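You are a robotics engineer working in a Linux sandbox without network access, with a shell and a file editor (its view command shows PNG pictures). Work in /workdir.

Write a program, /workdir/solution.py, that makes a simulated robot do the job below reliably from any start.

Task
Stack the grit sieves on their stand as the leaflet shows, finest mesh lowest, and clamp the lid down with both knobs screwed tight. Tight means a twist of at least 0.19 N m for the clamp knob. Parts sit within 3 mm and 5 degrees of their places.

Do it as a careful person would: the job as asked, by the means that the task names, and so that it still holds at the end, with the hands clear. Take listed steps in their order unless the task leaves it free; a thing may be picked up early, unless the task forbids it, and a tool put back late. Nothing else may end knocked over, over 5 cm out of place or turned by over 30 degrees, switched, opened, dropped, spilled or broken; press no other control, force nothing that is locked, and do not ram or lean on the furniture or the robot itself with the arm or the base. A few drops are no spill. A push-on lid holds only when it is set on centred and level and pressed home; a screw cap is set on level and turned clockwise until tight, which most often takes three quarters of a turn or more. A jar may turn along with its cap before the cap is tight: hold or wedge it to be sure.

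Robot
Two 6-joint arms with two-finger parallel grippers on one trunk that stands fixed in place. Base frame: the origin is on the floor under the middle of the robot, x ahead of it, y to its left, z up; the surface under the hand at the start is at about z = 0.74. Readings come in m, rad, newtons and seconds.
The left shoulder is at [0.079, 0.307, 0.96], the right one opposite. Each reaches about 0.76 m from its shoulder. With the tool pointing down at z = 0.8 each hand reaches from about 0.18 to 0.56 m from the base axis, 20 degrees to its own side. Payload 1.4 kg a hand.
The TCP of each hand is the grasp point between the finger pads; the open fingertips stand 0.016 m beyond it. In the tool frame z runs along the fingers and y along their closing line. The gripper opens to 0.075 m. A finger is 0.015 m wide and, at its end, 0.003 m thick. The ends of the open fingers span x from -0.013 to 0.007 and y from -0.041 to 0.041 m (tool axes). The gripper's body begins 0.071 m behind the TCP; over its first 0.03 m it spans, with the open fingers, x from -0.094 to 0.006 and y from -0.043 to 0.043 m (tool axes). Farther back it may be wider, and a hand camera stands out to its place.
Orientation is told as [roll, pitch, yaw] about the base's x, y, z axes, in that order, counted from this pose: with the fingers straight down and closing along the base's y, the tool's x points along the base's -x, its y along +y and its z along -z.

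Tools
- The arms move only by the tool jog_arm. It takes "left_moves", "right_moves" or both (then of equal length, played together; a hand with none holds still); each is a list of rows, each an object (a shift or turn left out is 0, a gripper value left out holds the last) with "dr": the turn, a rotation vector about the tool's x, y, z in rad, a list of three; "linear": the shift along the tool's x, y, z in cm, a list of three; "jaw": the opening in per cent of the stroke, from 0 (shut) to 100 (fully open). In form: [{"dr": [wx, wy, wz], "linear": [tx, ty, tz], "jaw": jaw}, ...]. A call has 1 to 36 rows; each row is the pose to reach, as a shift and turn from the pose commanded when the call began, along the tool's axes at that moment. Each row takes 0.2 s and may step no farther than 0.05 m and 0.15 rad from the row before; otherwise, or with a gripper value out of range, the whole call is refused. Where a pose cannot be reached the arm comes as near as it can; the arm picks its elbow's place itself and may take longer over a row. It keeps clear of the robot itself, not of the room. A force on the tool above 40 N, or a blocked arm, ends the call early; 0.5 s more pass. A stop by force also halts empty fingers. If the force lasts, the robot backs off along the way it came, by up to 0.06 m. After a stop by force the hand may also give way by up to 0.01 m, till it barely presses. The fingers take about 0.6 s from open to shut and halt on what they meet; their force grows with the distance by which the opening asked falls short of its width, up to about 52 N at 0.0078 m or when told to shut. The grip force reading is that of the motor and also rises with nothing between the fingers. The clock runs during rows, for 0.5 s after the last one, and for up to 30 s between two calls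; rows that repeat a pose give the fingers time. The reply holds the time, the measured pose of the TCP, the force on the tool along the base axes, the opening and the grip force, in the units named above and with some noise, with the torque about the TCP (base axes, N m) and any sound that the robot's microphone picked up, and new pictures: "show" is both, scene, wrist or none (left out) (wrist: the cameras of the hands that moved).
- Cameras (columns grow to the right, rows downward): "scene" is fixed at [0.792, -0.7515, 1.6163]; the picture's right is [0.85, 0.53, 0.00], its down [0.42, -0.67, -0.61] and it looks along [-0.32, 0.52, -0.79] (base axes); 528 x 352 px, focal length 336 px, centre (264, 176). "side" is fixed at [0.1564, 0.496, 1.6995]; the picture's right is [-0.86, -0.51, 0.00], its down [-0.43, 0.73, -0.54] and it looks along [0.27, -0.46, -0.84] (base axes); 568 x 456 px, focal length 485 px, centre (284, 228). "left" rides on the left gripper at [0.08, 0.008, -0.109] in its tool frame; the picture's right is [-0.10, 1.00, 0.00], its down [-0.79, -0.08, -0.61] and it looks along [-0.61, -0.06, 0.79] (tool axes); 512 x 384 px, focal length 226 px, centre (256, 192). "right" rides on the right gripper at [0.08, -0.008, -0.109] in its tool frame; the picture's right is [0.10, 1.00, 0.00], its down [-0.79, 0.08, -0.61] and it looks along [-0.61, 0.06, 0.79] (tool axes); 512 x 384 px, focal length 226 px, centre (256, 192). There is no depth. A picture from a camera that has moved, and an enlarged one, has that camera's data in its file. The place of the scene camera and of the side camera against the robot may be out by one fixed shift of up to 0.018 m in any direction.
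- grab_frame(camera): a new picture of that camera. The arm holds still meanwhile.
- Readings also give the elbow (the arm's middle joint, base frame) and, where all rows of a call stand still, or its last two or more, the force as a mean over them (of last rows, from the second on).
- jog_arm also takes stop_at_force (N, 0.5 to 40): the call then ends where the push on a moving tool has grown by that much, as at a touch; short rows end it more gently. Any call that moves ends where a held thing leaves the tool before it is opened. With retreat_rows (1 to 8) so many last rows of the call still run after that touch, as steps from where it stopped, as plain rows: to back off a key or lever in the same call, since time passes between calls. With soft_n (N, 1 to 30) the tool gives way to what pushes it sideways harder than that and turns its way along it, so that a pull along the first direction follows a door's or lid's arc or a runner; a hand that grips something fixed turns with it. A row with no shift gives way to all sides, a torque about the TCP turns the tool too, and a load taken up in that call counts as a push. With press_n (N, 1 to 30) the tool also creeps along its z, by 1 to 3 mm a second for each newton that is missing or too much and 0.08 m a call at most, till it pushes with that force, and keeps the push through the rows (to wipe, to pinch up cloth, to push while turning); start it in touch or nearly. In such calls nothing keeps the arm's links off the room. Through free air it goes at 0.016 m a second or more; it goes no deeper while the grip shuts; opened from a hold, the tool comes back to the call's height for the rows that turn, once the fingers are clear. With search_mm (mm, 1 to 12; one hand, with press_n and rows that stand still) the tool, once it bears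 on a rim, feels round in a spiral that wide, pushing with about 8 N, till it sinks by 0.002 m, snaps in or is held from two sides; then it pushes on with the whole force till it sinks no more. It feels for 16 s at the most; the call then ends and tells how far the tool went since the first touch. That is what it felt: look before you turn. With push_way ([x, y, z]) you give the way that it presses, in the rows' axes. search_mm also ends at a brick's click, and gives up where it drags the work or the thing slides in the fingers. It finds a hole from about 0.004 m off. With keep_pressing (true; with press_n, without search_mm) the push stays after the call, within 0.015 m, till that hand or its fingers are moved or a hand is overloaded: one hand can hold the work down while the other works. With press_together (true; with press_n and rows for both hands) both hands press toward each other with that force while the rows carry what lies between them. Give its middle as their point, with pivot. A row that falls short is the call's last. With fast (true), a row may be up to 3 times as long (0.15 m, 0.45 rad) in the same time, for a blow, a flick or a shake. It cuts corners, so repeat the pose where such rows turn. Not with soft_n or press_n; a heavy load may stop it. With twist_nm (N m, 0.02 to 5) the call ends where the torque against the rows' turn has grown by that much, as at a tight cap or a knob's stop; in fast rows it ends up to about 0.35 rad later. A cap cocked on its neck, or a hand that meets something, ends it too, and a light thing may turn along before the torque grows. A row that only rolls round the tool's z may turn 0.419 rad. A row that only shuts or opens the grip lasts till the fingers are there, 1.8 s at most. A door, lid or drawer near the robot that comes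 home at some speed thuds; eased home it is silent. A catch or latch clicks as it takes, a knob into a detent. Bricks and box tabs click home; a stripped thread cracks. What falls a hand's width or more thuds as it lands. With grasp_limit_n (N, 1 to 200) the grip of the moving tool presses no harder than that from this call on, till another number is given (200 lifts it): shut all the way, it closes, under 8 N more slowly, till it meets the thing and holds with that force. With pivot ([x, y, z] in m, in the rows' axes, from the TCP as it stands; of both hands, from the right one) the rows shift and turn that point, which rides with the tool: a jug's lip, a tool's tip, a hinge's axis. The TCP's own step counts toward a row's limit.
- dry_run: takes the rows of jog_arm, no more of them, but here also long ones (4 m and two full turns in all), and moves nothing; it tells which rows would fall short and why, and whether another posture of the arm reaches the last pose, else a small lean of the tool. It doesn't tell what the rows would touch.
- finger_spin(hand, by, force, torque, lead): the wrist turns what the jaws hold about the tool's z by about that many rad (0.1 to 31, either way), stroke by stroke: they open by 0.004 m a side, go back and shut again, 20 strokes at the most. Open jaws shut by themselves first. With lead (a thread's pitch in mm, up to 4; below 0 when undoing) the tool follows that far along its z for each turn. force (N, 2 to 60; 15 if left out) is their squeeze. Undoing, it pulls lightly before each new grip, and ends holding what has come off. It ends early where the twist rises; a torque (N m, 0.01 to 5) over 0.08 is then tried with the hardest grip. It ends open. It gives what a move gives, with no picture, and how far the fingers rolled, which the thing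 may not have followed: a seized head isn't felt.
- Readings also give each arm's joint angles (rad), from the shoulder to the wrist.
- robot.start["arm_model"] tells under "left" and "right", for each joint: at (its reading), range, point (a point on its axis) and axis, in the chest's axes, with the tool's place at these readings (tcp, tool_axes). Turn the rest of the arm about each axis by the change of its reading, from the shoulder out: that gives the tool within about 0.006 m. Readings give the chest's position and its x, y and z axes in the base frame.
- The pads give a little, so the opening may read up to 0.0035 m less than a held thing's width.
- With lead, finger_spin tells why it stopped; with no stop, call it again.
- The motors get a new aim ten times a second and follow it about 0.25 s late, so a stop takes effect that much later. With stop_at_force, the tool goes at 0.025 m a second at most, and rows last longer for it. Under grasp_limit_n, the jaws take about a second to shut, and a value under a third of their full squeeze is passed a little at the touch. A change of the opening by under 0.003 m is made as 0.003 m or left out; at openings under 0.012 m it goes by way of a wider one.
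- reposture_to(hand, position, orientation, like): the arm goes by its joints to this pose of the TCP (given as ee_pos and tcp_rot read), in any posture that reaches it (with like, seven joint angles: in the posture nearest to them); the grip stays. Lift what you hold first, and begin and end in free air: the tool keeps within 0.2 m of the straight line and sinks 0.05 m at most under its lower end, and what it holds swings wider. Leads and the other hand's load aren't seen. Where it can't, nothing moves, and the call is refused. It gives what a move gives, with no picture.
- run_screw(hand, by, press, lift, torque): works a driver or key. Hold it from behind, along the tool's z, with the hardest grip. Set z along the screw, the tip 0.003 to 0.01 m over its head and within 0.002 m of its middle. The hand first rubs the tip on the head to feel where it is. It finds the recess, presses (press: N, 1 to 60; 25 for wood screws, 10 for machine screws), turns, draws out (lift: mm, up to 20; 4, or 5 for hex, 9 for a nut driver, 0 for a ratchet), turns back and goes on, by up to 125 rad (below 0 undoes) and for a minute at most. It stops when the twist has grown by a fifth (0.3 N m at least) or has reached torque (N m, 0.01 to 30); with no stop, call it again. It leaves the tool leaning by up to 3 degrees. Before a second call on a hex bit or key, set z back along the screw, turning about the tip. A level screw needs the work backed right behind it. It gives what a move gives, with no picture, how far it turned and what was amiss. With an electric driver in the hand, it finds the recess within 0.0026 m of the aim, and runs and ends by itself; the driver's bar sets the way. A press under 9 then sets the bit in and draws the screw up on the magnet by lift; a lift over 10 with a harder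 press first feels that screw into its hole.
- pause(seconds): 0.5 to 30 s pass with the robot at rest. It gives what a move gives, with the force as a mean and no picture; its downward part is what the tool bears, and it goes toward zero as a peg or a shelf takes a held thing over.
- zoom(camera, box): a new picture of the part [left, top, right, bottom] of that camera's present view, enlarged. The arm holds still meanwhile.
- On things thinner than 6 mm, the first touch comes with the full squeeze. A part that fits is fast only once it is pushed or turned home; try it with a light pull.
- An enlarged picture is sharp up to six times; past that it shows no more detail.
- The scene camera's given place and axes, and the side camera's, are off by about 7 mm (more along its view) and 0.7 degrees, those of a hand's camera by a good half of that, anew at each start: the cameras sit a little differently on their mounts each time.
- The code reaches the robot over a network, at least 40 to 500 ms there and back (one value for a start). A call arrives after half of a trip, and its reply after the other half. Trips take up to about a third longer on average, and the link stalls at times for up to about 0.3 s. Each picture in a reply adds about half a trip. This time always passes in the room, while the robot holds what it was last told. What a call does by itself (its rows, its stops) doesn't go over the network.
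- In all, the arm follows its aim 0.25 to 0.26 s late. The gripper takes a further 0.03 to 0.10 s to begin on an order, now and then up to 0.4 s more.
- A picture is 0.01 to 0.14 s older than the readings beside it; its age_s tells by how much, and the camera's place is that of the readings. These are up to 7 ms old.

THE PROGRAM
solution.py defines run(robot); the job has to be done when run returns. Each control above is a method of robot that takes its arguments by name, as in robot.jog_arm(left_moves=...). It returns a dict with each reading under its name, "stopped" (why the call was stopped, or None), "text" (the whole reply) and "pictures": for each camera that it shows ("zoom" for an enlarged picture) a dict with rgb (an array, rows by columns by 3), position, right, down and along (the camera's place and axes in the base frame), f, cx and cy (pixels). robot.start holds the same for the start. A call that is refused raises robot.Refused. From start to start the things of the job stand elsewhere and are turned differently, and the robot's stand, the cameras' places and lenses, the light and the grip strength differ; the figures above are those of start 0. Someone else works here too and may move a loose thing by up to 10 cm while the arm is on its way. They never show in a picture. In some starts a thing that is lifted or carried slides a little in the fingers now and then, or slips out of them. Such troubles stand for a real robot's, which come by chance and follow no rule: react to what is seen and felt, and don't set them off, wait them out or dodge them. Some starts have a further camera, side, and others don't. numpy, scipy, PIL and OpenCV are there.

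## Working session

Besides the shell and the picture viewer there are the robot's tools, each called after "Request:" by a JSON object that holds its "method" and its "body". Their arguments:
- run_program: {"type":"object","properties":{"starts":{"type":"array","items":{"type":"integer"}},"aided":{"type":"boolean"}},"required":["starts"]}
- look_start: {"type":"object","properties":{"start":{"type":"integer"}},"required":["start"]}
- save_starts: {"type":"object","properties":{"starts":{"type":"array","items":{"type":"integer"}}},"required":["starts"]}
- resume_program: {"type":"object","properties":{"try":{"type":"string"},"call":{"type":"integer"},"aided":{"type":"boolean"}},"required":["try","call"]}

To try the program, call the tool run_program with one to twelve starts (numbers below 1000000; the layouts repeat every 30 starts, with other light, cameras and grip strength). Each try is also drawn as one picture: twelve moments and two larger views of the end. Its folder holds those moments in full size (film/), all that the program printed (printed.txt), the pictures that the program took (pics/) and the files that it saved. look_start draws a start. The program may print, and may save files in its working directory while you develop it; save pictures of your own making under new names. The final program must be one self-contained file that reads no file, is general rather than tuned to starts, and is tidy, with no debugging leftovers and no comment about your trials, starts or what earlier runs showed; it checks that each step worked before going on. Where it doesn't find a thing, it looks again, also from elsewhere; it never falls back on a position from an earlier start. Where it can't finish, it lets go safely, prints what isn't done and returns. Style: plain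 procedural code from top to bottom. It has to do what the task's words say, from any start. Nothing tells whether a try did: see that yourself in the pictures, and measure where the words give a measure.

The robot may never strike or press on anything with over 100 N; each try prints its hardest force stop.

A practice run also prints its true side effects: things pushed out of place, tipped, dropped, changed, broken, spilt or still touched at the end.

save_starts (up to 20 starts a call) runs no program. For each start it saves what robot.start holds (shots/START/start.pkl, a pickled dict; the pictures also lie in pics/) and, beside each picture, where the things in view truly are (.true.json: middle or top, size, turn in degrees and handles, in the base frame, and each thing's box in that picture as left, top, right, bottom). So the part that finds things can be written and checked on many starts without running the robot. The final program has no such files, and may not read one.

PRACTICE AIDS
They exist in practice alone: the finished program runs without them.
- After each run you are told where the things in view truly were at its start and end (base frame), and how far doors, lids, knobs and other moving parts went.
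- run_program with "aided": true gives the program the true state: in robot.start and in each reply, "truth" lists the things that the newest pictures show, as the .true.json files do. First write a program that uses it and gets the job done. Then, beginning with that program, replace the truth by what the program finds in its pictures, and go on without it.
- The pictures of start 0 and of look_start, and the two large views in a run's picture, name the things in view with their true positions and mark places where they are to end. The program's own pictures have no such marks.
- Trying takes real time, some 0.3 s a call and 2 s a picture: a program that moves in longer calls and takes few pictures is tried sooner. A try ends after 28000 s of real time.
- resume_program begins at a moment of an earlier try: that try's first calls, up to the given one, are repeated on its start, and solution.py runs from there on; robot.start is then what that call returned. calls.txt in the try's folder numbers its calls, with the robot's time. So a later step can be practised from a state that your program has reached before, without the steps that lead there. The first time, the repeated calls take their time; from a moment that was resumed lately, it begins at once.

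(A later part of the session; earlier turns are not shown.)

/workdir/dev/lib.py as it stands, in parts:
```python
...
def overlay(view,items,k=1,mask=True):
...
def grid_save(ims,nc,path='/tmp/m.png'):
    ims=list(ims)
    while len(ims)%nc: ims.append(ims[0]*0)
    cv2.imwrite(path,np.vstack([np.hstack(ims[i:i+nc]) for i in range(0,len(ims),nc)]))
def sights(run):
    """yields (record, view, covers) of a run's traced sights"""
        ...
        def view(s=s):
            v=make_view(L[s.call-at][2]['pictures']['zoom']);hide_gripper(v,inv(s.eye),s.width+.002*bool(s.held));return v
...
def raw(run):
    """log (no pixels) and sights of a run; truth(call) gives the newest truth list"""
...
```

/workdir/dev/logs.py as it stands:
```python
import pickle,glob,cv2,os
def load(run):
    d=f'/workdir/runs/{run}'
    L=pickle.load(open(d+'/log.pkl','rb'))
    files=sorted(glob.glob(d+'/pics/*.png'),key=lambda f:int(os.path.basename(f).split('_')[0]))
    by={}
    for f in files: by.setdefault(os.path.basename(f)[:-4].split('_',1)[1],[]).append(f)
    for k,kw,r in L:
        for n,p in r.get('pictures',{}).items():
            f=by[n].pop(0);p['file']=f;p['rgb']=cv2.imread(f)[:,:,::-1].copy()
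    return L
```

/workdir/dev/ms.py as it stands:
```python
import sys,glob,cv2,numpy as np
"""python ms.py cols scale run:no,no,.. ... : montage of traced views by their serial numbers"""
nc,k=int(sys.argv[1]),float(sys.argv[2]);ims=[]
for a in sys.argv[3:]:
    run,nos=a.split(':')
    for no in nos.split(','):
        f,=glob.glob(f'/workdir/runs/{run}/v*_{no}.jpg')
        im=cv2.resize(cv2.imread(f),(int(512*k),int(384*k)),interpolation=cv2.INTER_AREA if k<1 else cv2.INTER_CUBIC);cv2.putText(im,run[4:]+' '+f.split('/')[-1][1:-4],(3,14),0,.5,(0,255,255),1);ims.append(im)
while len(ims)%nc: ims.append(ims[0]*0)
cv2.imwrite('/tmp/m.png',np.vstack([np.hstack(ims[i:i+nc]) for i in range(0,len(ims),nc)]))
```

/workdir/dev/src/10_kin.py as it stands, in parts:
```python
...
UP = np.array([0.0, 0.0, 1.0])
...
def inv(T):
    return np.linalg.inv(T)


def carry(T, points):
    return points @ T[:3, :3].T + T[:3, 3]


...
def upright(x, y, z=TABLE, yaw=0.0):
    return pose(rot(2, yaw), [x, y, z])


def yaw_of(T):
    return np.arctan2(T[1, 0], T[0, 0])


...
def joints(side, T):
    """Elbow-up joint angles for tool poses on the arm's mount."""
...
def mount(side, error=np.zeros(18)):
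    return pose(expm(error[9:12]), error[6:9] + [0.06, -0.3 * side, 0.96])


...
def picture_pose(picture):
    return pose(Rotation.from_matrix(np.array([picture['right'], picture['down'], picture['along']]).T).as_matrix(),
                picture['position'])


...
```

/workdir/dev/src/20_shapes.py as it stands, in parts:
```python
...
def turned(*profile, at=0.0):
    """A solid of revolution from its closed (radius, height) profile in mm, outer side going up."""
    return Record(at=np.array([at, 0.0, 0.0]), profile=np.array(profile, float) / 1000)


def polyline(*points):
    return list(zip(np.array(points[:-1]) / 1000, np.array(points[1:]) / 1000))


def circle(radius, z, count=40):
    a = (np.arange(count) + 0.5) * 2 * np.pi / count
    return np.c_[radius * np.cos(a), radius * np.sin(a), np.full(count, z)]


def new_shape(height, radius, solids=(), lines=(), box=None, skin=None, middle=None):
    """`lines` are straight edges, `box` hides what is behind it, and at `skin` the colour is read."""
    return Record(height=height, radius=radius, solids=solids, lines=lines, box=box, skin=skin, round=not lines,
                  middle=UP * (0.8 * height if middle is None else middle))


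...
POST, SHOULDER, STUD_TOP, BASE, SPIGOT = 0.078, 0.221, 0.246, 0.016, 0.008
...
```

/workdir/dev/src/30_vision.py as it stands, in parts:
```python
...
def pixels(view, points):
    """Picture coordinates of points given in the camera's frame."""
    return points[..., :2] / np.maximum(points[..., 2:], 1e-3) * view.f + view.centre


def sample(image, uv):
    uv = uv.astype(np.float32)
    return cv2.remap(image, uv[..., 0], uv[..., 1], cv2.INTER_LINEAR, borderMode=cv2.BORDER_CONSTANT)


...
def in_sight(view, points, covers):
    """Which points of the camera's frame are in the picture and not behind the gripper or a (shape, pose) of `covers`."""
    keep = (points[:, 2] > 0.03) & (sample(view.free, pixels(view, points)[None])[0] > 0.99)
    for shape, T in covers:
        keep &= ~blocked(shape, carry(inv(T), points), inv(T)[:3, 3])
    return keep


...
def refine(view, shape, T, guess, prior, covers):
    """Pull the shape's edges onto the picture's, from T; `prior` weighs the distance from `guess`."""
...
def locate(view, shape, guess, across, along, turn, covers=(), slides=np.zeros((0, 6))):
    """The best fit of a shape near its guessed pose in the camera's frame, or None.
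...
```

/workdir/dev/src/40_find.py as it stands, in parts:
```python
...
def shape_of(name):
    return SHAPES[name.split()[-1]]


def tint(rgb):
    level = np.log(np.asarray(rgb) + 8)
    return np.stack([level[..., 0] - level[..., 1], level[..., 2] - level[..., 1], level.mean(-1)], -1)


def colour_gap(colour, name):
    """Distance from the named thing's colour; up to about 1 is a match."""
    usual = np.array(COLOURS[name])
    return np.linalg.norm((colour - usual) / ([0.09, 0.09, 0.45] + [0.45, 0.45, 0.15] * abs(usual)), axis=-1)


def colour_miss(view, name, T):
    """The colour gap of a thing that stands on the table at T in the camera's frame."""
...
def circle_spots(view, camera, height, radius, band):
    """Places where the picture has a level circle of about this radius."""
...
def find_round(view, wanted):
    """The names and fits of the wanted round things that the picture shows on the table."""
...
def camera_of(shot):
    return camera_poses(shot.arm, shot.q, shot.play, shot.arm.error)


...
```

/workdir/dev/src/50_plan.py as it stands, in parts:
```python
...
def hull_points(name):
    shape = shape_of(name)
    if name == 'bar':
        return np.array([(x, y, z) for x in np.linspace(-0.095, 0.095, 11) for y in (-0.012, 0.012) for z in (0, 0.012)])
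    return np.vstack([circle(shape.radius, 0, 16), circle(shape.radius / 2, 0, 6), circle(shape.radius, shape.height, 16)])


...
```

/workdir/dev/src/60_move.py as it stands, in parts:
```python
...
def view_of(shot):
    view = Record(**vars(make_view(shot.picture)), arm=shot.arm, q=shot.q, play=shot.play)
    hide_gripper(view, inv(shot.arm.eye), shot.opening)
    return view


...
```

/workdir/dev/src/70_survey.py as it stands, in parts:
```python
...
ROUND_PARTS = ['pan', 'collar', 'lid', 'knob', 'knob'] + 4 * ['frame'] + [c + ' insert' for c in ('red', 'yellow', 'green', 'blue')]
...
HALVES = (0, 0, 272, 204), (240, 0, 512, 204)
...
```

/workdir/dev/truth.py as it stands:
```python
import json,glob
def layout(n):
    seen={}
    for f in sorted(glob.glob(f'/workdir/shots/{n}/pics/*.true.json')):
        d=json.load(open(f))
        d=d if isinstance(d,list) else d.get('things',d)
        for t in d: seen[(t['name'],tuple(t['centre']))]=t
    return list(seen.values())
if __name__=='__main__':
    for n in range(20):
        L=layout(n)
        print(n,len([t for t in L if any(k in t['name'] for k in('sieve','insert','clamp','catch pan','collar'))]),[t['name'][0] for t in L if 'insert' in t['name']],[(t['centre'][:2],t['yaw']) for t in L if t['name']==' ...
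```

View /tmp/m.png

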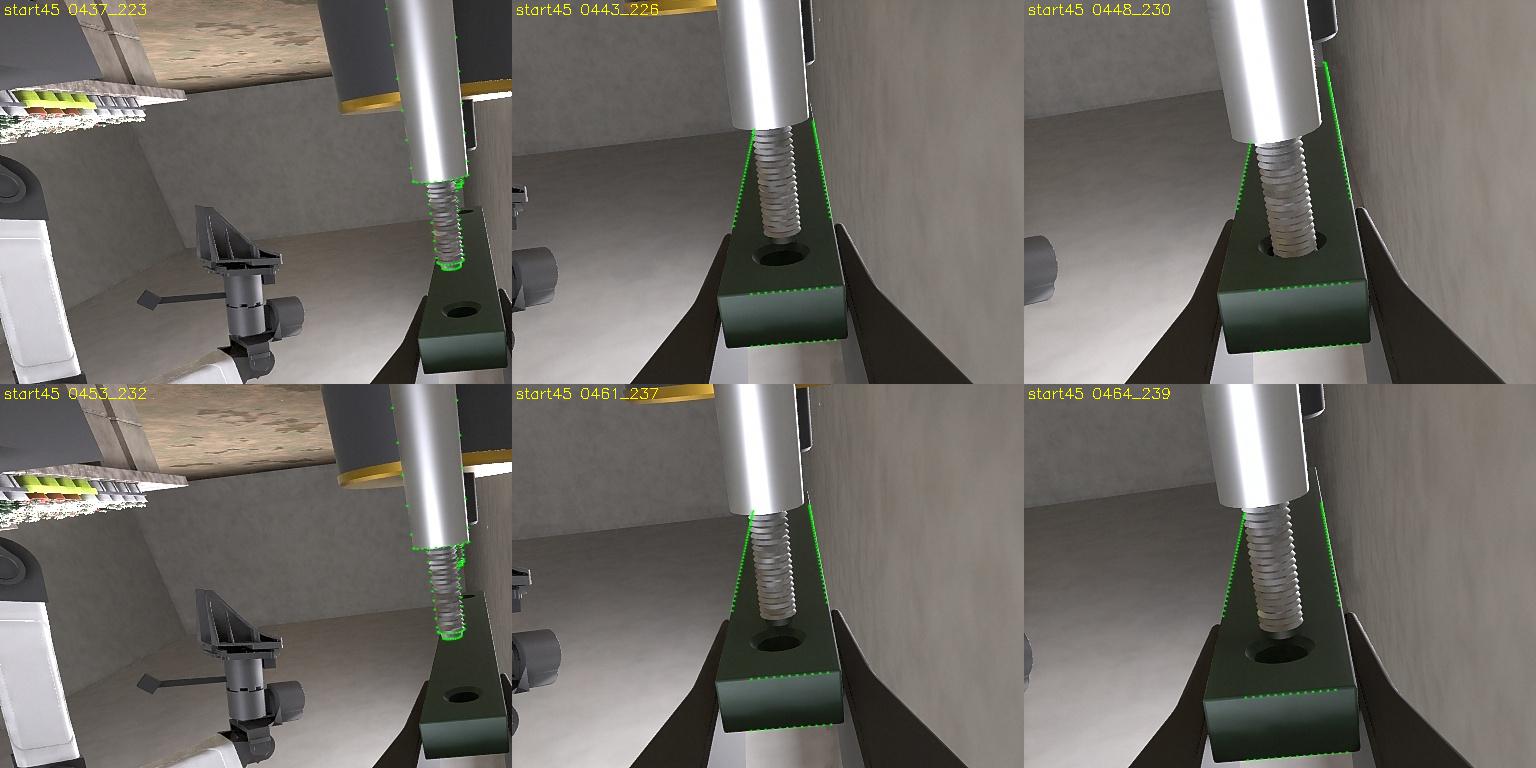

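```bash
cd /workdir/dev && cat > b1.py <<'E'
from lib import *
run=sys.argv[1]
L,S,truth=raw(run)
for s in S:
    if s.name=='stand' and s.held=='bar':
        p,t=truth(s.call,'stand',s.T[:3,3]);print(s.call,'stand fit-true',np.round(1000*(s.fit.world[:3,3]-p),1),'yaw fit %.2f map %.2f true %.2f'%(np.degrees(yaw_of(s.fit.world)),np.degrees(yaw_of(s.T)),t['yaw']),'share %.2f'%s.fit.share)
        st=upright(*p,np.radians(t['yaw']));sf=s.fit.world
    if s.name=='bar' and s.held=='bar' and s.options and 'st' in dir():
        p,t=truth(s.call,'bar',s.T[:3,3]);B=upright(*p,np.radians(t['yaw']))
        h=np.array([[-POST,0,0],[POST,0,0]]);ht=carry(inv(st)@B,h);hf=carry(inv(sf)@s.fit.world,h)
        f=lambda h:np.round(1000*(h[np.argsort(h[:,0])]-[[-POST,0,.221],[POST,0,.221]]),1).ravel()
        print('  ',s.call,'true',f(ht),'fit',f(hf),'yaw',t['yaw'])
E
python b1.py 021_start45; python - <<'E'
import pickle
L=pickle.load(open('/workdir/runs/021_start45/log.pkl','rb'))
print([t for t in L[392][2]['truth'] if 'bar' in t['name']])
E
grep -n "^39[0-2]\|^46[1-4]" ../runs/021_start45/trace.txt | grep jog | cut -c1-200
```

```text
384 stand fit-true [ 7.9 -3.6 -0.4] yaw fit 92.31 map 92.66 true -87.00 share 0.14
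   386 true [-1.7  3.7 44.  -1.7  6.5 44. ] fit [-1.7 -5.9 45.9 -1.7 -2.8 46.6] yaw -86.0
   389 true [-4.   0.2 27.  -4.   0.2 27. ] fit [-0.2  0.6 27.8 -0.2  0.2 29.2] yaw -87.0
   392 true [-6.1  0.  24.  -6.2 -5.4 24. ] fit [ 1.6  5.2 29.1  1.5  1.1 26.1] yaw -89.0
397 stand fit-true [ 7.9 -2.9 -0.3] yaw fit 92.39 map 92.66 true -87.00 share 0.12
   399 true [-4.9  0.9 33.  -4.9  3.6 33. ] fit [ 0.8 -2.5 37.1  0.8 -0.5 36.3] yaw -86.0
   401 true [-5.   0.3 28.  -5.   0.3 28. ] fit [ 1.1 -0.2 29.8  1.1  0.4 30.4] yaw -87.0
   404 true [-5.1 -0.4 24.  -5.1 -3.1 24. ] fit [ 0.5  4.5 28.7  0.5  1.2 25.8] yaw -88.0
409 stand fit-true [ 7.8 -3.2 -0.4] yaw fit 92.32 map 92.66 true -87.00 share 0.12
   411 true [-5.   0.3 36.  -5.   0.3 36. ] fit [ 1.5 -0.7 38.8  1.5  0.4 38.6] yaw -87.0
   415 true [-2.9  1.2 25.  -2.9  1.2 25. ] fit [-1.6  0.1 26.7 -1.7 -0.  27.8] yaw -87.0
   418 true [-1.1 -0.6 21.  -1.1 -3.3 21. ] fit [-2.   3.  24.  -2.   0.5 23.2] yaw -88.0
423 stand fit-true [ 7.7 -3.5  0.3] yaw fit 92.34 map 92.66 true -87.00 share 0.12
   425 true [-4.9 -0.1 37.  -5.   2.6 37. ] fit [ 1.1 -1.3 40.4  1.1  0.8 39.9] yaw -86.0
   429 true [-3.9  2.2 26.  -3.9  2.2 26. ] fit [ 0.1 -0.7 26.2  0.  -1.4 28.1] yaw -87.0
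   432 true [-6.   0.7 24.  -6.1 -2.  24. ] fit [ 1.1  2.9 27.2  1.  -0.8 25.7] yaw -88.0
437 stand fit-true [ 7.5 -3.5  0.3] yaw fit 92.33 map 92.66 true -87.00 share 0.12
   439 true [-4.   0.2 37.  -4.   0.2 37. ] fit [ 0.6 -0.5 40.4  0.5  0.5 39. ] yaw -87.0
   443 true [-4.   0.2 26.  -4.   0.2 26. ] fit [ 0.8 -0.1 27.   0.8  0.6 27.9] yaw -87.0
   445 true [-4.  -0.8 27.  -4.  -0.8 27. ] fit [-0.2  1.6 28.7 -0.2  1.2 29.3] yaw -87.0
   448 true [-1.1 -0.6 19.  -1.1 -3.3 19. ] fit [-1.2  2.2 23.3 -1.2 -0.7 21.8] yaw -88.0
453 stand fit-true [ 7.6 -3.4 -0.2] yaw fit 92.31 map 92.66 true -87.00 share 0.12
   455 true [-4.  -1.2 38.  -4.   1.6 38. ] fit [ 0.4 -0.3 42.6  0.4  1.1 40.9] yaw -86.0
   459 true [-7.   0.4 25.  -7.   0.4 25. ] fit [ 3.6  0.6 27.   3.6  0.5 27.3] yaw -87.0
   461 true [-7.   0.4 26.  -7.   0.4 26. ] fit [ 3.   0.7 28.6  3.   0.4 28.9] yaw -87.0
   464 true [-7.1 -0.3 24.  -7.1 -3.  24. ] fit [ 2.8  4.1 28.7  2.7  1.  25.9] yaw -88.0
[{'name': 'clamp bar', 'centre': [0.576, 0.009, 0.994], 'size': [0.19, 0.024, 0.012], 'yaw': -89.0, 'tilt': 2, 'foot_top_z': [0.985, 1.004]}]
526:390   jog l 5 None {'stop_at_force': 12} err [-0.6 -2.0 8.2] F [0.5 1.0 2.1] M [0.1 0 -0.02] w 23.4 
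528:391   jog l 12 None  err [0 3.0 1.0] F [-1.1 0.3 2.9] M [0.09 0.06 -0.03] w 23.4 
642:462   jog l 5 None {'stop_at_force': 12} err [0.7 -0.6 8.9] F [0.1 0.8 0.7] M [0.11 0 0.03] w 23.4 
644:463   jog l 12 None  err [-0.8 -0.3 0.9] F [1.8 1.9 1.7] M [0.13 0.06 -0.02] w 23.4 
```

```bash
cd /workdir/dev && cat > b2.py <<'E'
from lib import *
for d in sorted(glob.glob('/workdir/runs/02[01]*')):
    run=d.split('/')[-1]
    if not os.path.exists(d+'/sights.pkl'): continue
    L,S,truth=raw(run);st=None;E=[];n=0
    for s in S:
        if s.name=='stand' and s.held=='bar' and s.fit:
            p,t=truth(s.call,'stand',s.T[:3,3]);st=p;sf=s.fit.world;n+=1;sm=s.T
        if s.name=='bar' and s.held=='bar' and s.options and st is not None and s.fit:
            p,t=truth(s.call,'bar',s.T[:3,3]);p=np.array(t['centre'])-[0,0,.006]
            tool=s.camera@inv(s.eye);y=tool[:3,1];fw=np.cross(y,UP)
            e=(s.fit.world[:3,3]-carry(sf,UP*.246))-(p-st-UP*.246);E.append(1000*np.r_[e@fw,e@y,e[2]])
            e=(carry(sf,UP*.246)-carry(sm,UP*.246));dm=1000*np.r_[e@fw,e@y,e[2]]
            hx=(inv(s.fit.world)@tool)[:3,3]
    if E: print(run,'tries',n,'pitch %.0f'%np.degrees(np.arccos(-tool[2,2])),'hold x %.0f'%(1000*np.linalg.norm(hx[:2])),'fit-true fwd,side,z',np.round(np.mean(E,0),1),'stand fit-map',np.round(dm,1))
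E
python b2.py
```

```text
020_start0 tries 1 pitch 40 hold x 7 fit-true fwd,side,z [ 1.4 -0.3 -0.3] stand fit-map [ 0.5 -0.1  0.7]
020_start11 tries 1 pitch 45 hold x 15 fit-true fwd,side,z [0.1 0.4 0.2] stand fit-map [ 1.8  1.  -0.2]
020_start12 tries 1 pitch 40 hold x 71 fit-true fwd,side,z [ 2.8  0.3 -0.6] stand fit-map [-0.4  1.8  1.9]
020_start15 tries 1 pitch 82 hold x 72 fit-true fwd,side,z [-0.8 -0.1 -0.9] stand fit-map [ 4.  -2.7  0.2]
020_start16 tries 1 pitch 60 hold x 51 fit-true fwd,side,z [0.4 0.2 0.2] stand fit-map [0.8 2.2 0.6]
020_start18 tries 1 pitch 70 hold x 53 fit-true fwd,side,z [ 1.5 -0.  -0. ] stand fit-map [1.4 2.2 0.6]
020_start2 tries 1 pitch 71 hold x 53 fit-true fwd,side,z [1.7 0.  0.1] stand fit-map [ 0.8 -1.5  2.8]
020_start5 tries 1 pitch 21 hold x 11 fit-true fwd,side,z [0.5 0.7 0.8] stand fit-map [ 0.5 -0.4 -1. ]
020_start7 tries 1 pitch 40 hold x 14 fit-true fwd,side,z [ 0.4 -0.6  0.2] stand fit-map [ 2.8 -0.5 -0. ]
020_start8 tries 1 pitch 40 hold x 94 fit-true fwd,side,z [ 2.7 -0.1  0.2] stand fit-map [0.9 1.2 0.2]
020_start9 tries 1 pitch 55 hold x 11 fit-true fwd,side,z [ 1.9 -0.2  0.7] stand fit-map [ 2.2 -0.5 -0.4]
021_start31 tries 1 pitch 20 hold x 8 fit-true fwd,side,z [-0.3 -0.1  0.6] stand fit-map [ 0.6  0.  -0.5]
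021_start33 tries 1 pitch 40 hold x 71 fit-true fwd,side,z [ 2.5 -0.3 -1. ] stand fit-map [-0.7  1.4  1.9]
021_start34 tries 1 pitch 19 hold x 35 fit-true fwd,side,z [ 4.1  0.2 -0.5] stand fit-map [ 0.1  0.4 -0.4]
021_start36 tries 1 pitch 46 hold x 12 fit-true fwd,side,z [ 1.5 -0.  -0.4] stand fit-map [ 0.2 -0.6  0.5]
021_start40 tries 1 pitch 35 hold x 50 fit-true fwd,side,z [ 1.4 -0.3 -1. ] stand fit-map [ 0.3 -0.7  1.3]
021_start42 tries 1 pitch 40 hold x 69 fit-true fwd,side,z [ 2.2  0.1 -0.5] stand fit-map [-0.8  1.1  1.5]
021_start43 tries 1 pitch 45 hold x 7 fit-true fwd,side,z [-0.3 -0.3  0. ] stand fit-map [0.9 0.9 0.3]
021_start44 tries 3 pitch 36 hold x 27 fit-true fwd,side,z [ 4.2  0.1 -0.3] stand fit-map [0.1 0.3 0.5]
021_start45 tries 6 pitch 82 hold x 75 fit-true fwd,side,z [ 3.9 -0.5  1.2] stand fit-map [ 0.7 -2.8  0.1]
021_start47 tries 1 pitch 45 hold x 96 fit-true fwd,side,z [ 1.6 -0.3  0.3] stand fit-map [-0.   0.6  0.8]
021_start48 tries 1 pitch 71 hold x 53 fit-true fwd,side,z [ 1.4 -0.8  0.8] stand fit-map [1.2 2.5 0.6]
```

```bash
cd /workdir/dev && for s in 34 44; do grep -v "^[0-9]*   jog" ../runs/021_start$s/trace.txt | sed -n '/plan bar/,/plan knob/p' | cut -c1-130 | awk 'NR<40'; done
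```

```text
363 plan bar right stops 0 ease 0.814 0.843 pitch 20.0 off [-0.026 0] to [0.49 -0.285 0.961]
366   see bar sc 0.78 sh 0.84 d [-0 -1.0 -0.7] tilt 0.5 sd [0.1 0.3 0.5] v0366_196.jpg
368   see bar sc 0.75 sh 1.00 d [-0.3 0.2 -1.2] tilt 0.5 sd [0.1 0.1 0.2] v0368_197.jpg
371 width 23.4
373   see bar sc 0.67 sh 0.87 d [-0.7 -0.6 -0.1] tilt 0.6 sd [0.1 0.1 0.2] v0373_198.jpg
373   see bar sc 0.67 sh 0.87 d [-0.7 -0.6 -0.1] tilt 0.6 sd [0.1 0.1 0.2] v0373_199.jpg
374 aside [0.01 0.06 -0.001]
377   see stand sc 0.42 sh 0.38 d [0.6 1.2 -0.4] tilt 0.2 sd [0.4 0.1 0.3] v0377_200.jpg
379   see bar sc 0.64 sh 0.88 d [-0.5 0 0.3] tilt 0.7 sd [0.2 0.1 0.2] v0379_201.jpg
379   see bar sc 0.64 sh 0.88 d [-0.5 -0 0.4] tilt 0.7 sd [0.2 0.1 0.2] v0379_202.jpg
379 miss [-2.6 0.2 12.6] tilt 0.692 yaw -0.381
381   see bar sc 0.60 sh 0.88 d [0.2 -0 -0.1] tilt 0.2 sd [0.2 0.1 0.2] v0381_203.jpg
381   see bar sc 0.60 sh 0.88 d [5.5 0.1 -0.6] tilt 1.3 sd [0.2 0.1 0.2] v0381_204.jpg
381 miss [0.1 -0.3 0.6] tilt 0.161 yaw -0.0184
383   see bar sc 0.53 sh 0.87 d [0.1 0.1 -0.1] tilt 0.2 sd [0.2 0.1 0.2] v0383_205.jpg
383   see bar sc 0.57 sh 0.89 d [5.5 0.2 -0.5] tilt 1.3 sd [0.2 0.1 0.2] v0383_206.jpg
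383 down [5.5 -0.9 -2.4] tilt 1.3
385   see bar sc 0.57 sh 0.66 d [0.9 -0 -0.2] tilt 1.2 sd [0.2 0 0.2] v0385_207.jpg
385   see bar sc 0.56 sh 0.66 d [1.0 -0 -0.2] tilt 1.2 sd [0.2 0 0.2] v0385_208.jpg
385 down [6.9 -0.7 -0.8] tilt 1.2
388   see bar sc 0.64 sh 0.79 d [-0.4 -0.6 -0.4] tilt 0.3 sd [0.2 0.1 0.3] v0388_209.jpg
388 plan knob right stops 0 ease 0.877 0.661 pitch 35.0 off [-0.008 0] to [0.568 -0.284 0.981]
320 plan bar right stops 0 ease 0.695 0.708 pitch 30.0 off [0.033 0] to [0.504 -0.179 0.961]
323   see bar sc 0.92 sh 0.57 d [-0.4 3.3 -1.4] tilt 0.2 sd [0 0.5 0.4] v0323_171.jpg
325   see bar sc 0.89 sh 0.65 d [-0.2 3.7 -1.1] tilt 0.1 sd [0.1 0.8 0.2] v0325_172.jpg
328 width 23.1
330   see bar sc 0.93 sh 0.48 d [0 0.1 0.3] tilt 0.6 sd [0.1 1.0 0.2] v0330_173.jpg
330   see bar sc 0.93 sh 0.48 d [0 0.2 0.3] tilt 0.6 sd [0.1 1.0 0.2] v0330_174.jpg
331 aside [-0.073 0.027 0]
334   see stand sc 0.45 sh 0.30 d [0.1 1.2 -0.1] tilt 0.2 sd [0.5 0.5 0.2] v0334_175.jpg
336   see bar sc 0.90 sh 0.49 d [0.8 0.3 -0.2] tilt 0.3 sd [1.0 0.4 0.2] v0336_176.jpg
336   see bar sc 0.90 sh 0.49 d [1.0 0.4 -0.2] tilt 0.4 sd [1.0 0.4 0.2] v0336_177.jpg
336 miss [-0.3 -0.5 13.0] tilt 0.343 yaw -0.234
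340   see bar sc 0.84 sh 0.50 d [0.1 0 0] tilt 0.1 sd [1.0 0.4 0.2] v0340_178.jpg
340   see bar sc 0.86 sh 0.49 d [0.2 0.1 0] tilt 0.1 sd [1.0 0.4 0.2] v0340_179.jpg
340 miss [-0.1 0.1 -0.2] tilt 0.11 yaw 0.157
341 rock [-0.2 0.4 4.6]
343   see bar sc 0.85 sh 0.50 d [-0.3 -0 1.7] tilt 1.3 sd [1.0 0.4 0.2] v0343_180.jpg
343   see bar sc 0.85 sh 0.50 d [-0 0 1.7] tilt 1.4 sd [1.0 0.4 0.2] v0343_181.jpg
343 down [1.9 0.4 2.7] tilt 1.3
345   see bar sc 0.67 sh 0.39 d [-0.9 -0.7 0.4] tilt 2.4 sd [1.5 0.6 0.2] v0345_182.jpg
345   see bar sc 0.65 sh 0.39 d [-1.2 -0.7 0.3] tilt 1.8 sd [1.5 0.6 0.2] v0345_183.jpg
345 down [1.6 -0.2 0.4] tilt 2.4
347 aside [-0.017 -0.07 -0.002]
350   see stand sc 0.44 sh 0.21 d [0.2 0.9 0.3] tilt 0.1 sd [0.5 0.7 0.3] v0350_184.jpg
352   see bar sc 0.87 sh 0.49 d [0.6 0.6 -0.4] tilt 1.5 sd [1.0 0.4 0.2] v0352_185.jpg
352   see bar sc 0.87 sh 0.49 d [0.7 0.5 -0.4] tilt 1.3 sd [1.0 0.4 0.2] v0352_186.jpg
352 miss [1.4 0.5 10.4] tilt 1.5 yaw 0.503
356   see bar sc 0.89 sh 0.49 d [0.4 0.2 -0] tilt 0.2 sd [1.0 0.4 0.2] v0356_187.jpg
356   see bar sc 0.91 sh 0.50 d [0.3 0.1 -0] tilt 0.2 sd [1.0 0.4 0.2] v0356_188.jpg
356 miss [0.4 -0.6 0] tilt 0.216 yaw 0.169
358   see bar sc 0.90 sh 0.50 d [0.1 0 -0] tilt 0.3 sd [1.0 0.4 0.2] v0358_189.jpg
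358   see bar sc 0.90 sh 0.50 d [0.1 0.1 -0] tilt 0.3 sd [1.0 0.4 0.2] v0358_190.jpg
358 miss [0.5 -0.1 -0.2] tilt 0.337 yaw -0.25
359 rock [0.6 0.2 4.1]
361   see bar sc 0.88 sh 0.46 d [-0.3 -0.1 2.1] tilt 1.0 sd [1.1 0.4 0.2] v0361_191.jpg
361   see bar sc 0.90 sh 0.45 d [-0.1 -0 2.0] tilt 1.0 sd [1.1 0.4 0.2] v0361_192.jpg
361 down [3.4 1.0 3.3] tilt 0.976
363 aside [-0.06 0.021 -0]
366   see stand sc 0.46 sh 0.25 d [-0.4 0.4 0.5] tilt 0.1 sd [0.7 0.5 0.3] v0366_193.jpg
368   see bar sc 0.90 sh 0.46 d [0.2 0.1 -0.1] tilt 0.5 sd [1.1 0.4 0.2] v0368_194.jpg
```

```bash
cd /workdir/dev && python ms.py 3 1 021_start34:200,203,204 021_start44:172,178,182
```

```text
(no output)
```

View /tmp/m.png

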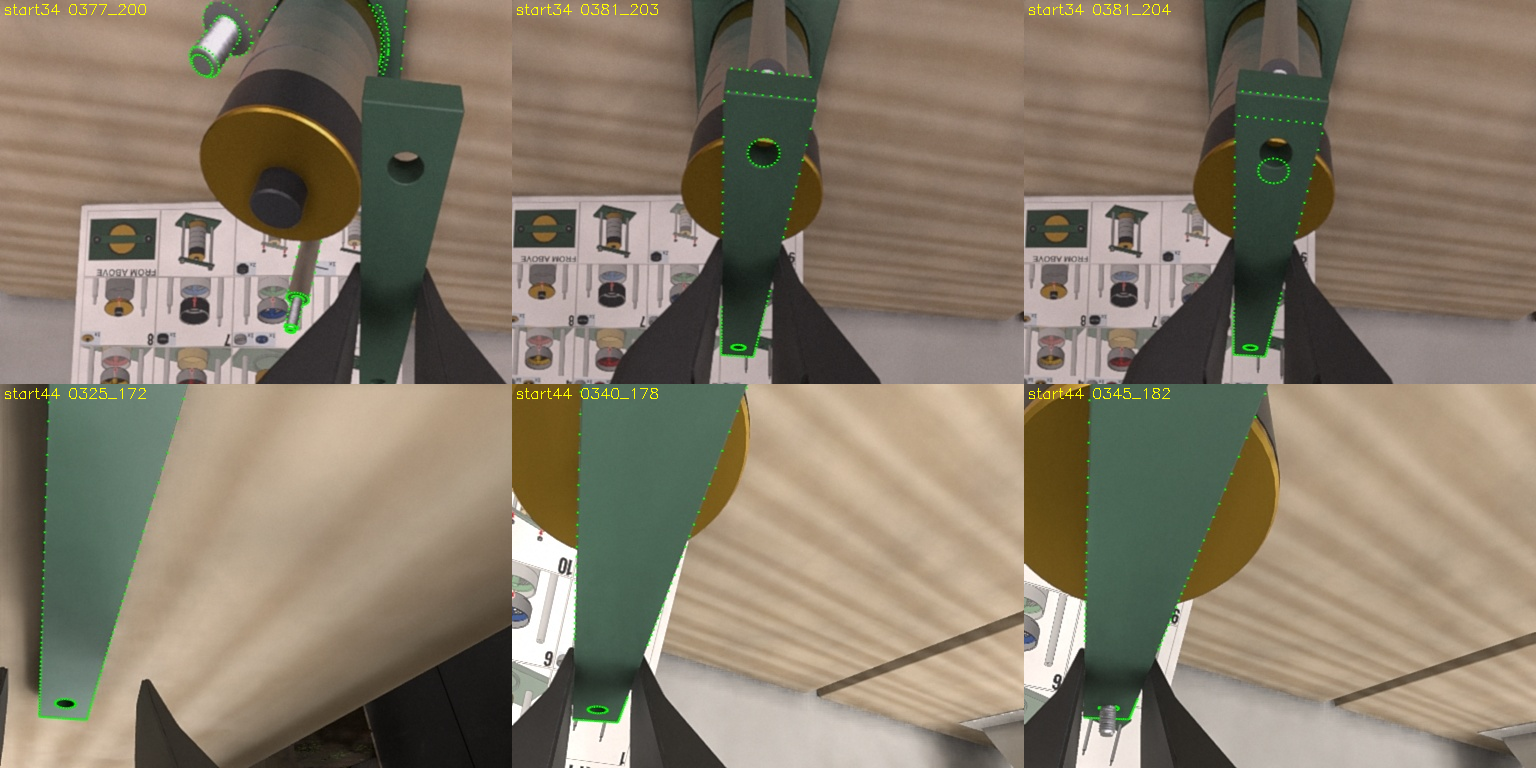

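```bash
cd /workdir/dev && export OMP_NUM_THREADS=1 && cat > b3.py <<'E'
from lib import *
def bar(y,z0,z1,x=95,r=4.75):
    edges=[line for z in (z0,z1) for line in polyline((x,y,z),(-x,y,z),(-x,-y,z),(x,-y,z),(x,y,z))]
    return new_shape(0.012,0.095,[turned((r,12),(0,12),at=a) for a in (-POST,POST)],lines=edges,box=np.array([[-x,-y,z0],[x,y,z1]])/1000)
V={'now':bar(12,0,12),'y11.8':bar(11.8,0,12),'y11.6':bar(11.6,0,12),'y11.8z':bar(11.8,.2,11.8),'x94.7':bar(11.8,0,12,94.7),'r5':bar(11.8,0,12,95,5.0),'r5.3':bar(11.8,0,12,95,5.3)}
R={k:[] for k in V}
for d in sorted(glob.glob('/workdir/runs/021*'))+sorted(glob.glob('/workdir/runs/020_start[0-9]')):
    run=d.split('/')[-1];n=0;last=None
    for s in sights(run):
        if s.name=='bar' and s.fit and s.fit.share>.8 and not s.options and n<3:
            v=s.view();n+=1
            for k,sh in V.items():
                f=refine(v,sh,s.fit.T,s.fit.T,np.diag([.003**-2]*3+[.03**-2]*3),s.cov)
                R[k].append((f.score,1000*(np.linalg.norm(f.T[:3,3])-np.linalg.norm(s.fit.T[:3,3]))))
for k in V: print(k,len(R[k]),np.mean(R[k],0))
E
time python b3.py
```

```text
now 36 [0.7119 0.0861]
y11.8 36 [ 0.7106 -1.7167]
y11.6 36 [ 0.7093 -4.0366]
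y11.8z 36 [ 0.7137 -1.9791]
x94.7 36 [ 0.7091 -1.8781]
r5 36 [ 0.6836 -1.3438]
r5.3 36 [ 0.6511 -1.406 ]
real	0m22.015s
user	0m20.714s
sys	0m0.986s
```

```bash
cd /workdir/dev && export OMP_NUM_THREADS=1 && cat logs.py && cat > s2.py <<'E'
from lib import *
import __main__
run=sys.argv[1];name=sys.argv[2];at=np.array(eval(sys.argv[3]))
job=pickle.load(open(sorted(glob.glob(f'/workdir/runs/{run}/job*.pkl'))[0],'rb'))
print([(t.name,np.round(t.T[:2,3],3)) for t in job.things if t.name in (name,'collar','pan','yellow insert')])
L=load(run);ims=[]
for c,(n,kw,r) in enumerate(L):
    if n=='zoom' and tuple(kw['box']) in HALVES:
        arm=[a for a in job.arms if a.hand==kw['camera']][0];p=r['pictures']['zoom']
        q=joints(arm.side, inv(mount(arm.side)) @ picture_pose(p) @ inv(arm.lens.T))
        v=view_of(Record(picture=p,arm=arm,q=q,play=0.,opening=.075));cam=camera_of(v);G=inv(cam)@upright(*at)
        if in_sight(v,carry(G,shape_of(name).middle[None]),[]).all():
            f=locate(v,shape_of(name),G,.01,.02,.05)
            sk=carry(f.T,shape_of(name).skin);tb=carry(f.T,circle(shape_of(name).radius+.025,0))
            col=[np.median(sample(v.rgb,pixels(v,x[in_sight(v,x,[(shape_of(name),f.T)])])[None])[0],0) for x in (sk,tb)]
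            print(c,arm.hand,'score %.2f share %.2f miss %.2f'%(f.score,f.share,colour_miss(v,name,f.T)),col,tint(col[0])-tint(col[1]),'spots',[np.round(s,3) for s in circle_spots(v,cam,.024,.039,.006) if np.linalg.norm(s-at)<.05],[(n,round(f.score,2)) for n,f in find_round(v,sorted(set(ROUND_PARTS))) if np.linalg.norm((cam@f.T)[:2,3]-at)<.05])
            ims.append(overlay(v,[(shape_of(name),f.T,(0,255,0))]))
grid_save(ims[:6],3)
E
python s2.py 021_start49 lid "(.425,-.671)"
```

```text
import pickle,glob,cv2,os
def load(run):
    d=f'/workdir/runs/{run}'
    L=pickle.load(open(d+'/log.pkl','rb'))
    files=sorted(glob.glob(d+'/pics/*.png'),key=lambda f:int(os.path.basename(f).split('_')[0]))
    by={}
    for f in files: by.setdefault(os.path.basename(f)[:-4].split('_',1)[1],[]).append(f)
    for k,kw,r in L:
        for n,p in r.get('pictures',{}).items():
            f=by[n].pop(0);p['file']=f;p['rgb']=cv2.imread(f)[:,:,::-1].copy()
    return L
[('collar', array([0.303, 0.296])), ('pan', array([0.316, 0.058])), ('yellow insert', array([ 0.212, -0.547]))]
29 right score 0.62 share 1.00 miss 2.21 [array([254.7563, 241.1406, 125.2988], dtype=float32), array([216.3281, 181.6484, 148.8125], dtype=float32)] [-0.1147 -0.4353  0.0895] spots [array([ 0.416, -0.664])] []
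38 right score 0.61 share 0.86 miss 1.81 [array([254.7803, 218.8965, 121.959 ], dtype=float32), array([205.0527, 174.3247, 143.7124], dtype=float32)] [-0.0089 -0.3735  0.0912] spots [array([ 0.418, -0.652])] []
47 right score 0.63 share 1.00 miss 2.63 [array([254.7217, 254.373 , 153.4375], dtype=float32), array([216.75  , 183.8828, 148.75  ], dtype=float32)] [-0.1568 -0.2834  0.1662] spots [array([ 0.41, -0.66])] []
60 left score 0.40 share 1.00 miss 1.94 [array([133.7812, 127.8125,  93.9062], dtype=float32), array([193.9688, 175.8125, 148.8203], dtype=float32)] [-0.0512 -0.1284 -0.3625] spots [array([ 0.422, -0.644])] []
74 right score 0.65 share 1.00 miss 1.85 [array([254.5312, 221.4531, 113.752 ], dtype=float32), array([201.3223, 169.1426, 136.5845], dtype=float32)] [-0.0322 -0.4306  0.1045] spots [array([ 0.41 , -0.666])] []
76 right score 0.67 share 0.51 miss 1.45 [array([254.0586, 205.5312,  99.0557], dtype=float32), array([197.9297, 166.7461, 137.3047], dtype=float32)] [ 0.0406 -0.5059  0.0453] spots [array([ 0.422, -0.664])] []
79 right score 0.64 share 0.71 miss 2.18 [array([254.293 , 236.1211, 130.1211], dtype=float32), array([201.8442, 171.4995, 140.4155], dtype=float32)] [-0.0844 -0.3794  0.1529] spots [array([ 0.418, -0.654])] []
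```

View /tmp/m.png

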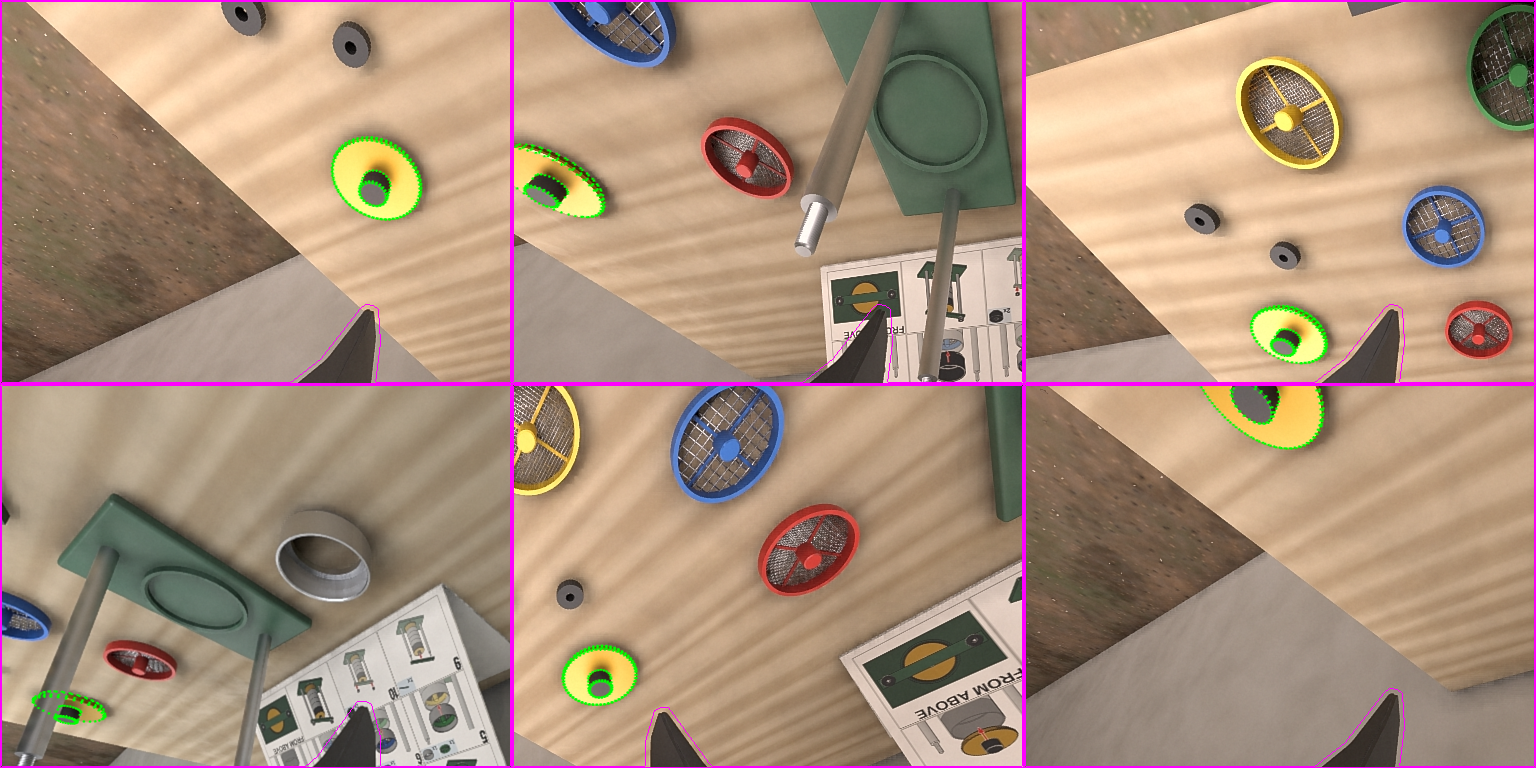

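```bash
cd /workdir/dev && export OMP_NUM_THREADS=1 && cat > s3.py <<'E'
from lib import *
for d in sorted(glob.glob('/workdir/runs/02[01]*')):
    fs=sorted(glob.glob(d+'/job*.pkl'))
    if not fs: continue
    job=pickle.load(open(fs[0],'rb'))
    n=sorted((sum(s.spot is t for s in job.sightings),t.name) for t in job.things)
    print(d.split('/')[-1],fs[0][-8:-4],n[:4],'stray',[s.name for s in job.sightings if s.spot is None])
E
python s3.py
```

```text
020_start0 0048 [(2, 'lid'), (3, 'knob'), (4, 'yellow insert'), (5, 'frame')] stray ['yellow insert', 'collar', 'frame']
020_start11 0086 [(4, 'collar'), (5, 'frame'), (7, 'frame'), (7, 'pan')] stray ['red insert', 'knob', 'yellow insert', 'lid']
020_start12 0048 [(2, 'collar'), (3, 'blue insert'), (3, 'frame'), (4, 'frame')] stray ['lid']
020_start15 0048 [(3, 'frame'), (4, 'collar'), (4, 'knob'), (5, 'frame')] stray []
020_start16 0048 [(3, 'collar'), (3, 'lid'), (4, 'frame'), (4, 'frame')] stray ['blue insert', 'lid', 'pan']
020_start18 0048 [(3, 'frame'), (3, 'frame'), (4, 'collar'), (4, 'lid')] stray []
020_start2 0048 [(2, 'lid'), (3, 'yellow insert'), (4, 'blue insert'), (4, 'knob')] stray ['frame']
020_start5 0048 [(2, 'collar'), (2, 'frame'), (3, 'frame'), (4, 'bar')] stray ['frame']
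020_start7 0048 [(2, 'collar'), (2, 'frame'), (3, 'yellow insert'), (4, 'lid')] stray []
020_start8 0048 [(2, 'frame'), (3, 'blue insert'), (3, 'collar'), (3, 'frame')] stray ['knob', 'pan', 'frame']
020_start9 0048 [(3, 'frame'), (4, 'frame'), (4, 'pan'), (5, 'collar')] stray ['frame']
021_start31 0048 [(2, 'lid'), (3, 'blue insert'), (3, 'yellow insert'), (4, 'bar')] stray ['red insert']
021_start33 0048 [(3, 'collar'), (4, 'frame'), (4, 'lid'), (5, 'frame')] stray ['frame']
021_start34 0048 [(2, 'green insert'), (2, 'lid'), (3, 'yellow insert'), (4, 'blue insert')] stray ['blue insert', 'knob', 'lid']
021_start36 0048 [(3, 'collar'), (3, 'frame'), (3, 'pan'), (4, 'frame')] stray ['frame', 'frame']
021_start40 0048 [(2, 'collar'), (2, 'frame'), (3, 'frame'), (3, 'yellow insert')] stray ['frame']
021_start42 0048 [(3, 'collar'), (3, 'frame'), (4, 'blue insert'), (5, 'frame')] stray ['frame']
021_start43 0048 [(3, 'pan'), (4, 'blue insert'), (5, 'collar'), (5, 'frame')] stray ['knob']
021_start44 0048 [(2, 'green insert'), (3, 'collar'), (3, 'knob'), (3, 'lid')] stray []
021_start45 0048 [(3, 'frame'), (3, 'leaflet'), (4, 'collar'), (4, 'knob')] stray ['frame']
021_start47 0048 [(2, 'collar'), (2, 'frame'), (3, 'frame'), (4, 'pan')] stray []
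021_start48 0048 [(3, 'frame'), (3, 'frame'), (4, 'collar'), (4, 'frame')] stray []
021_start49 0086 [(3, 'knob'), (3, 'knob'), (4, 'frame'), (4, 'green insert')] stray []
```

```bash
cd /workdir/dev && export OMP_NUM_THREADS=1 && cat > s4.py <<'E'
from lib import *
out=[]
for d in sorted(glob.glob('/workdir/runs/02[01]*')):
    fs=sorted(glob.glob(d+'/job*.pkl'));run=d.split('/')[-1]
    if not fs or not os.path.exists(d+'/log.pkl'): continue
    job=pickle.load(open(fs[0],'rb'));L=load(run)[:int(fs[0][-8:-4])+1]
    things=[(t.name,t.T) for t in job.things if t.name not in('leaflet','stand','bar')]
    if run=='021_start49': things.append(('lid',upright(.419,-.672)))
    for c,(n,kw,r) in enumerate(L):
        if n=='zoom' and tuple(kw['box']) in HALVES:
            arm=[a for a in job.arms if a.hand==kw['camera']][0];p=r['pictures']['zoom']
            q=joints(arm.side, inv(mount(arm.side)) @ picture_pose(p) @ inv(arm.lens.T))
            v=view_of(Record(picture=p,arm=arm,q=q,play=0.,opening=.075));cam=camera_of(v)
            for name,T in things:
                G=inv(cam)@T;sh=shape_of(name)
                if np.linalg.norm(G[:3,3])<.55 and in_sight(v,carry(G,hull_points(name)),[]).mean()>.8:
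                    f=refine(v,sh,G,G,np.diag([.004**-2]*3+[.03**-2]*3),())
                    if not f or f.score<.45: continue
                    pts=[sh.skin,circle(sh.radius+.025,0)]+[circle(.007,.03)]*(name=='lid')
                    pts=[carry(f.T,x) for x in pts];pts=[x[in_sight(v,x,[(sh,f.T)])] for x in pts]
                    if min(map(len,pts))<5: continue
                    out.append((run,c,name,f.score,[np.median(sample(v.rgb,pixels(v,x)[None])[0],0) for x in pts]))
    del L
pickle.dump(out,open('/tmp/cols.pkl','wb'))
E
time python s4.py; cat > s5.py <<'E'
from lib import *
O=pickle.load(open('/tmp/cols.pkl','rb'))
for name in sorted({o[2] for o in O}):
    o=[x for x in O if x[2]==name];t=np.array([tint(x[4][0])-tint(x[4][1]) for x in o]);g=colour_gap(t,name);sc=np.array([x[3] for x in o])
    ok=g<1+3*np.maximum(sc-.4,0);sat=np.array([x[4][0].max()>245 for x in o])
    print(name[:6].ljust(6),len(o),'ok %.2f sat %.2f'%(ok.mean(),sat.mean()),'pct',*np.round(np.percentile(t,[2,50,98],axis=0).T,2),'gap',np.round(np.percentile(g,[50,90,98]),1))
o=[x for x in O if x[2]=='lid'];t=np.array([tint(x[4][2])-tint(x[4][1]) for x in o]);print('lid knob',*np.round(np.percentile(t,[2,50,98],axis=0).T,2))
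E
python s5.py
```

```text
blue i 62 ok 1.00 sat 0.02 pct [-0.57 -0.5  -0.38] [0.57 0.64 0.68] [-0.27 -0.19 -0.05] gap [0.2 0.4 0.5]
collar 43 ok 1.00 sat 0.00 pct [-0.1  -0.07 -0.03] [0.06 0.15 0.21] [-1.41 -1.19 -0.82] gap [0.4 0.6 0.8]
frame  194 ok 0.99 sat 0.00 pct [-0.12 -0.08 -0.04] [0.11 0.17 0.23] [-0.24 -0.05  0.22] gap [0.3 0.6 1.2]
green  74 ok 1.00 sat 0.00 pct [-0.74 -0.65 -0.48] [-0.35 -0.3  -0.16] [-0.34 -0.24 -0.09] gap [0.4 0.7 0.8]
knob   175 ok 1.00 sat 0.00 pct [-0.13 -0.11 -0.09] [0.17 0.19 0.22] [-0.82 -0.71 -0.4 ] gap [0.2 0.4 0.6]
lid    65 ok 0.91 sat 0.08 pct [-0.13  0.14  0.16] [-0.89 -0.81 -0.03] [-0.83 -0.62  0.4 ] gap [0.4 1.2 3.1]
pan    75 ok 1.00 sat 0.00 pct [0.22 0.33 0.41] [-2.4  -1.88 -1.34] [-1.18 -0.93 -0.49] gap [0.4 0.8 1.1]
red in 82 ok 1.00 sat 0.00 pct [0.63 0.78 0.87] [0.07 0.09 0.14] [-0.4  -0.31 -0.16] gap [0.4 0.5 0.6]
yellow 68 ok 1.00 sat 0.37 pct [-0.06  0.05  0.08] [-0.99 -0.76 -0.37] [-0.04  0.07  0.32] gap [0.7 1.1 1.3]
lid knob [-0.12 -0.11 -0.07] [0.17 0.19 0.21] [-0.83 -0.7  -0.14]
real	0m54.539s
user	0m53.206s
sys	0m1.736s
```

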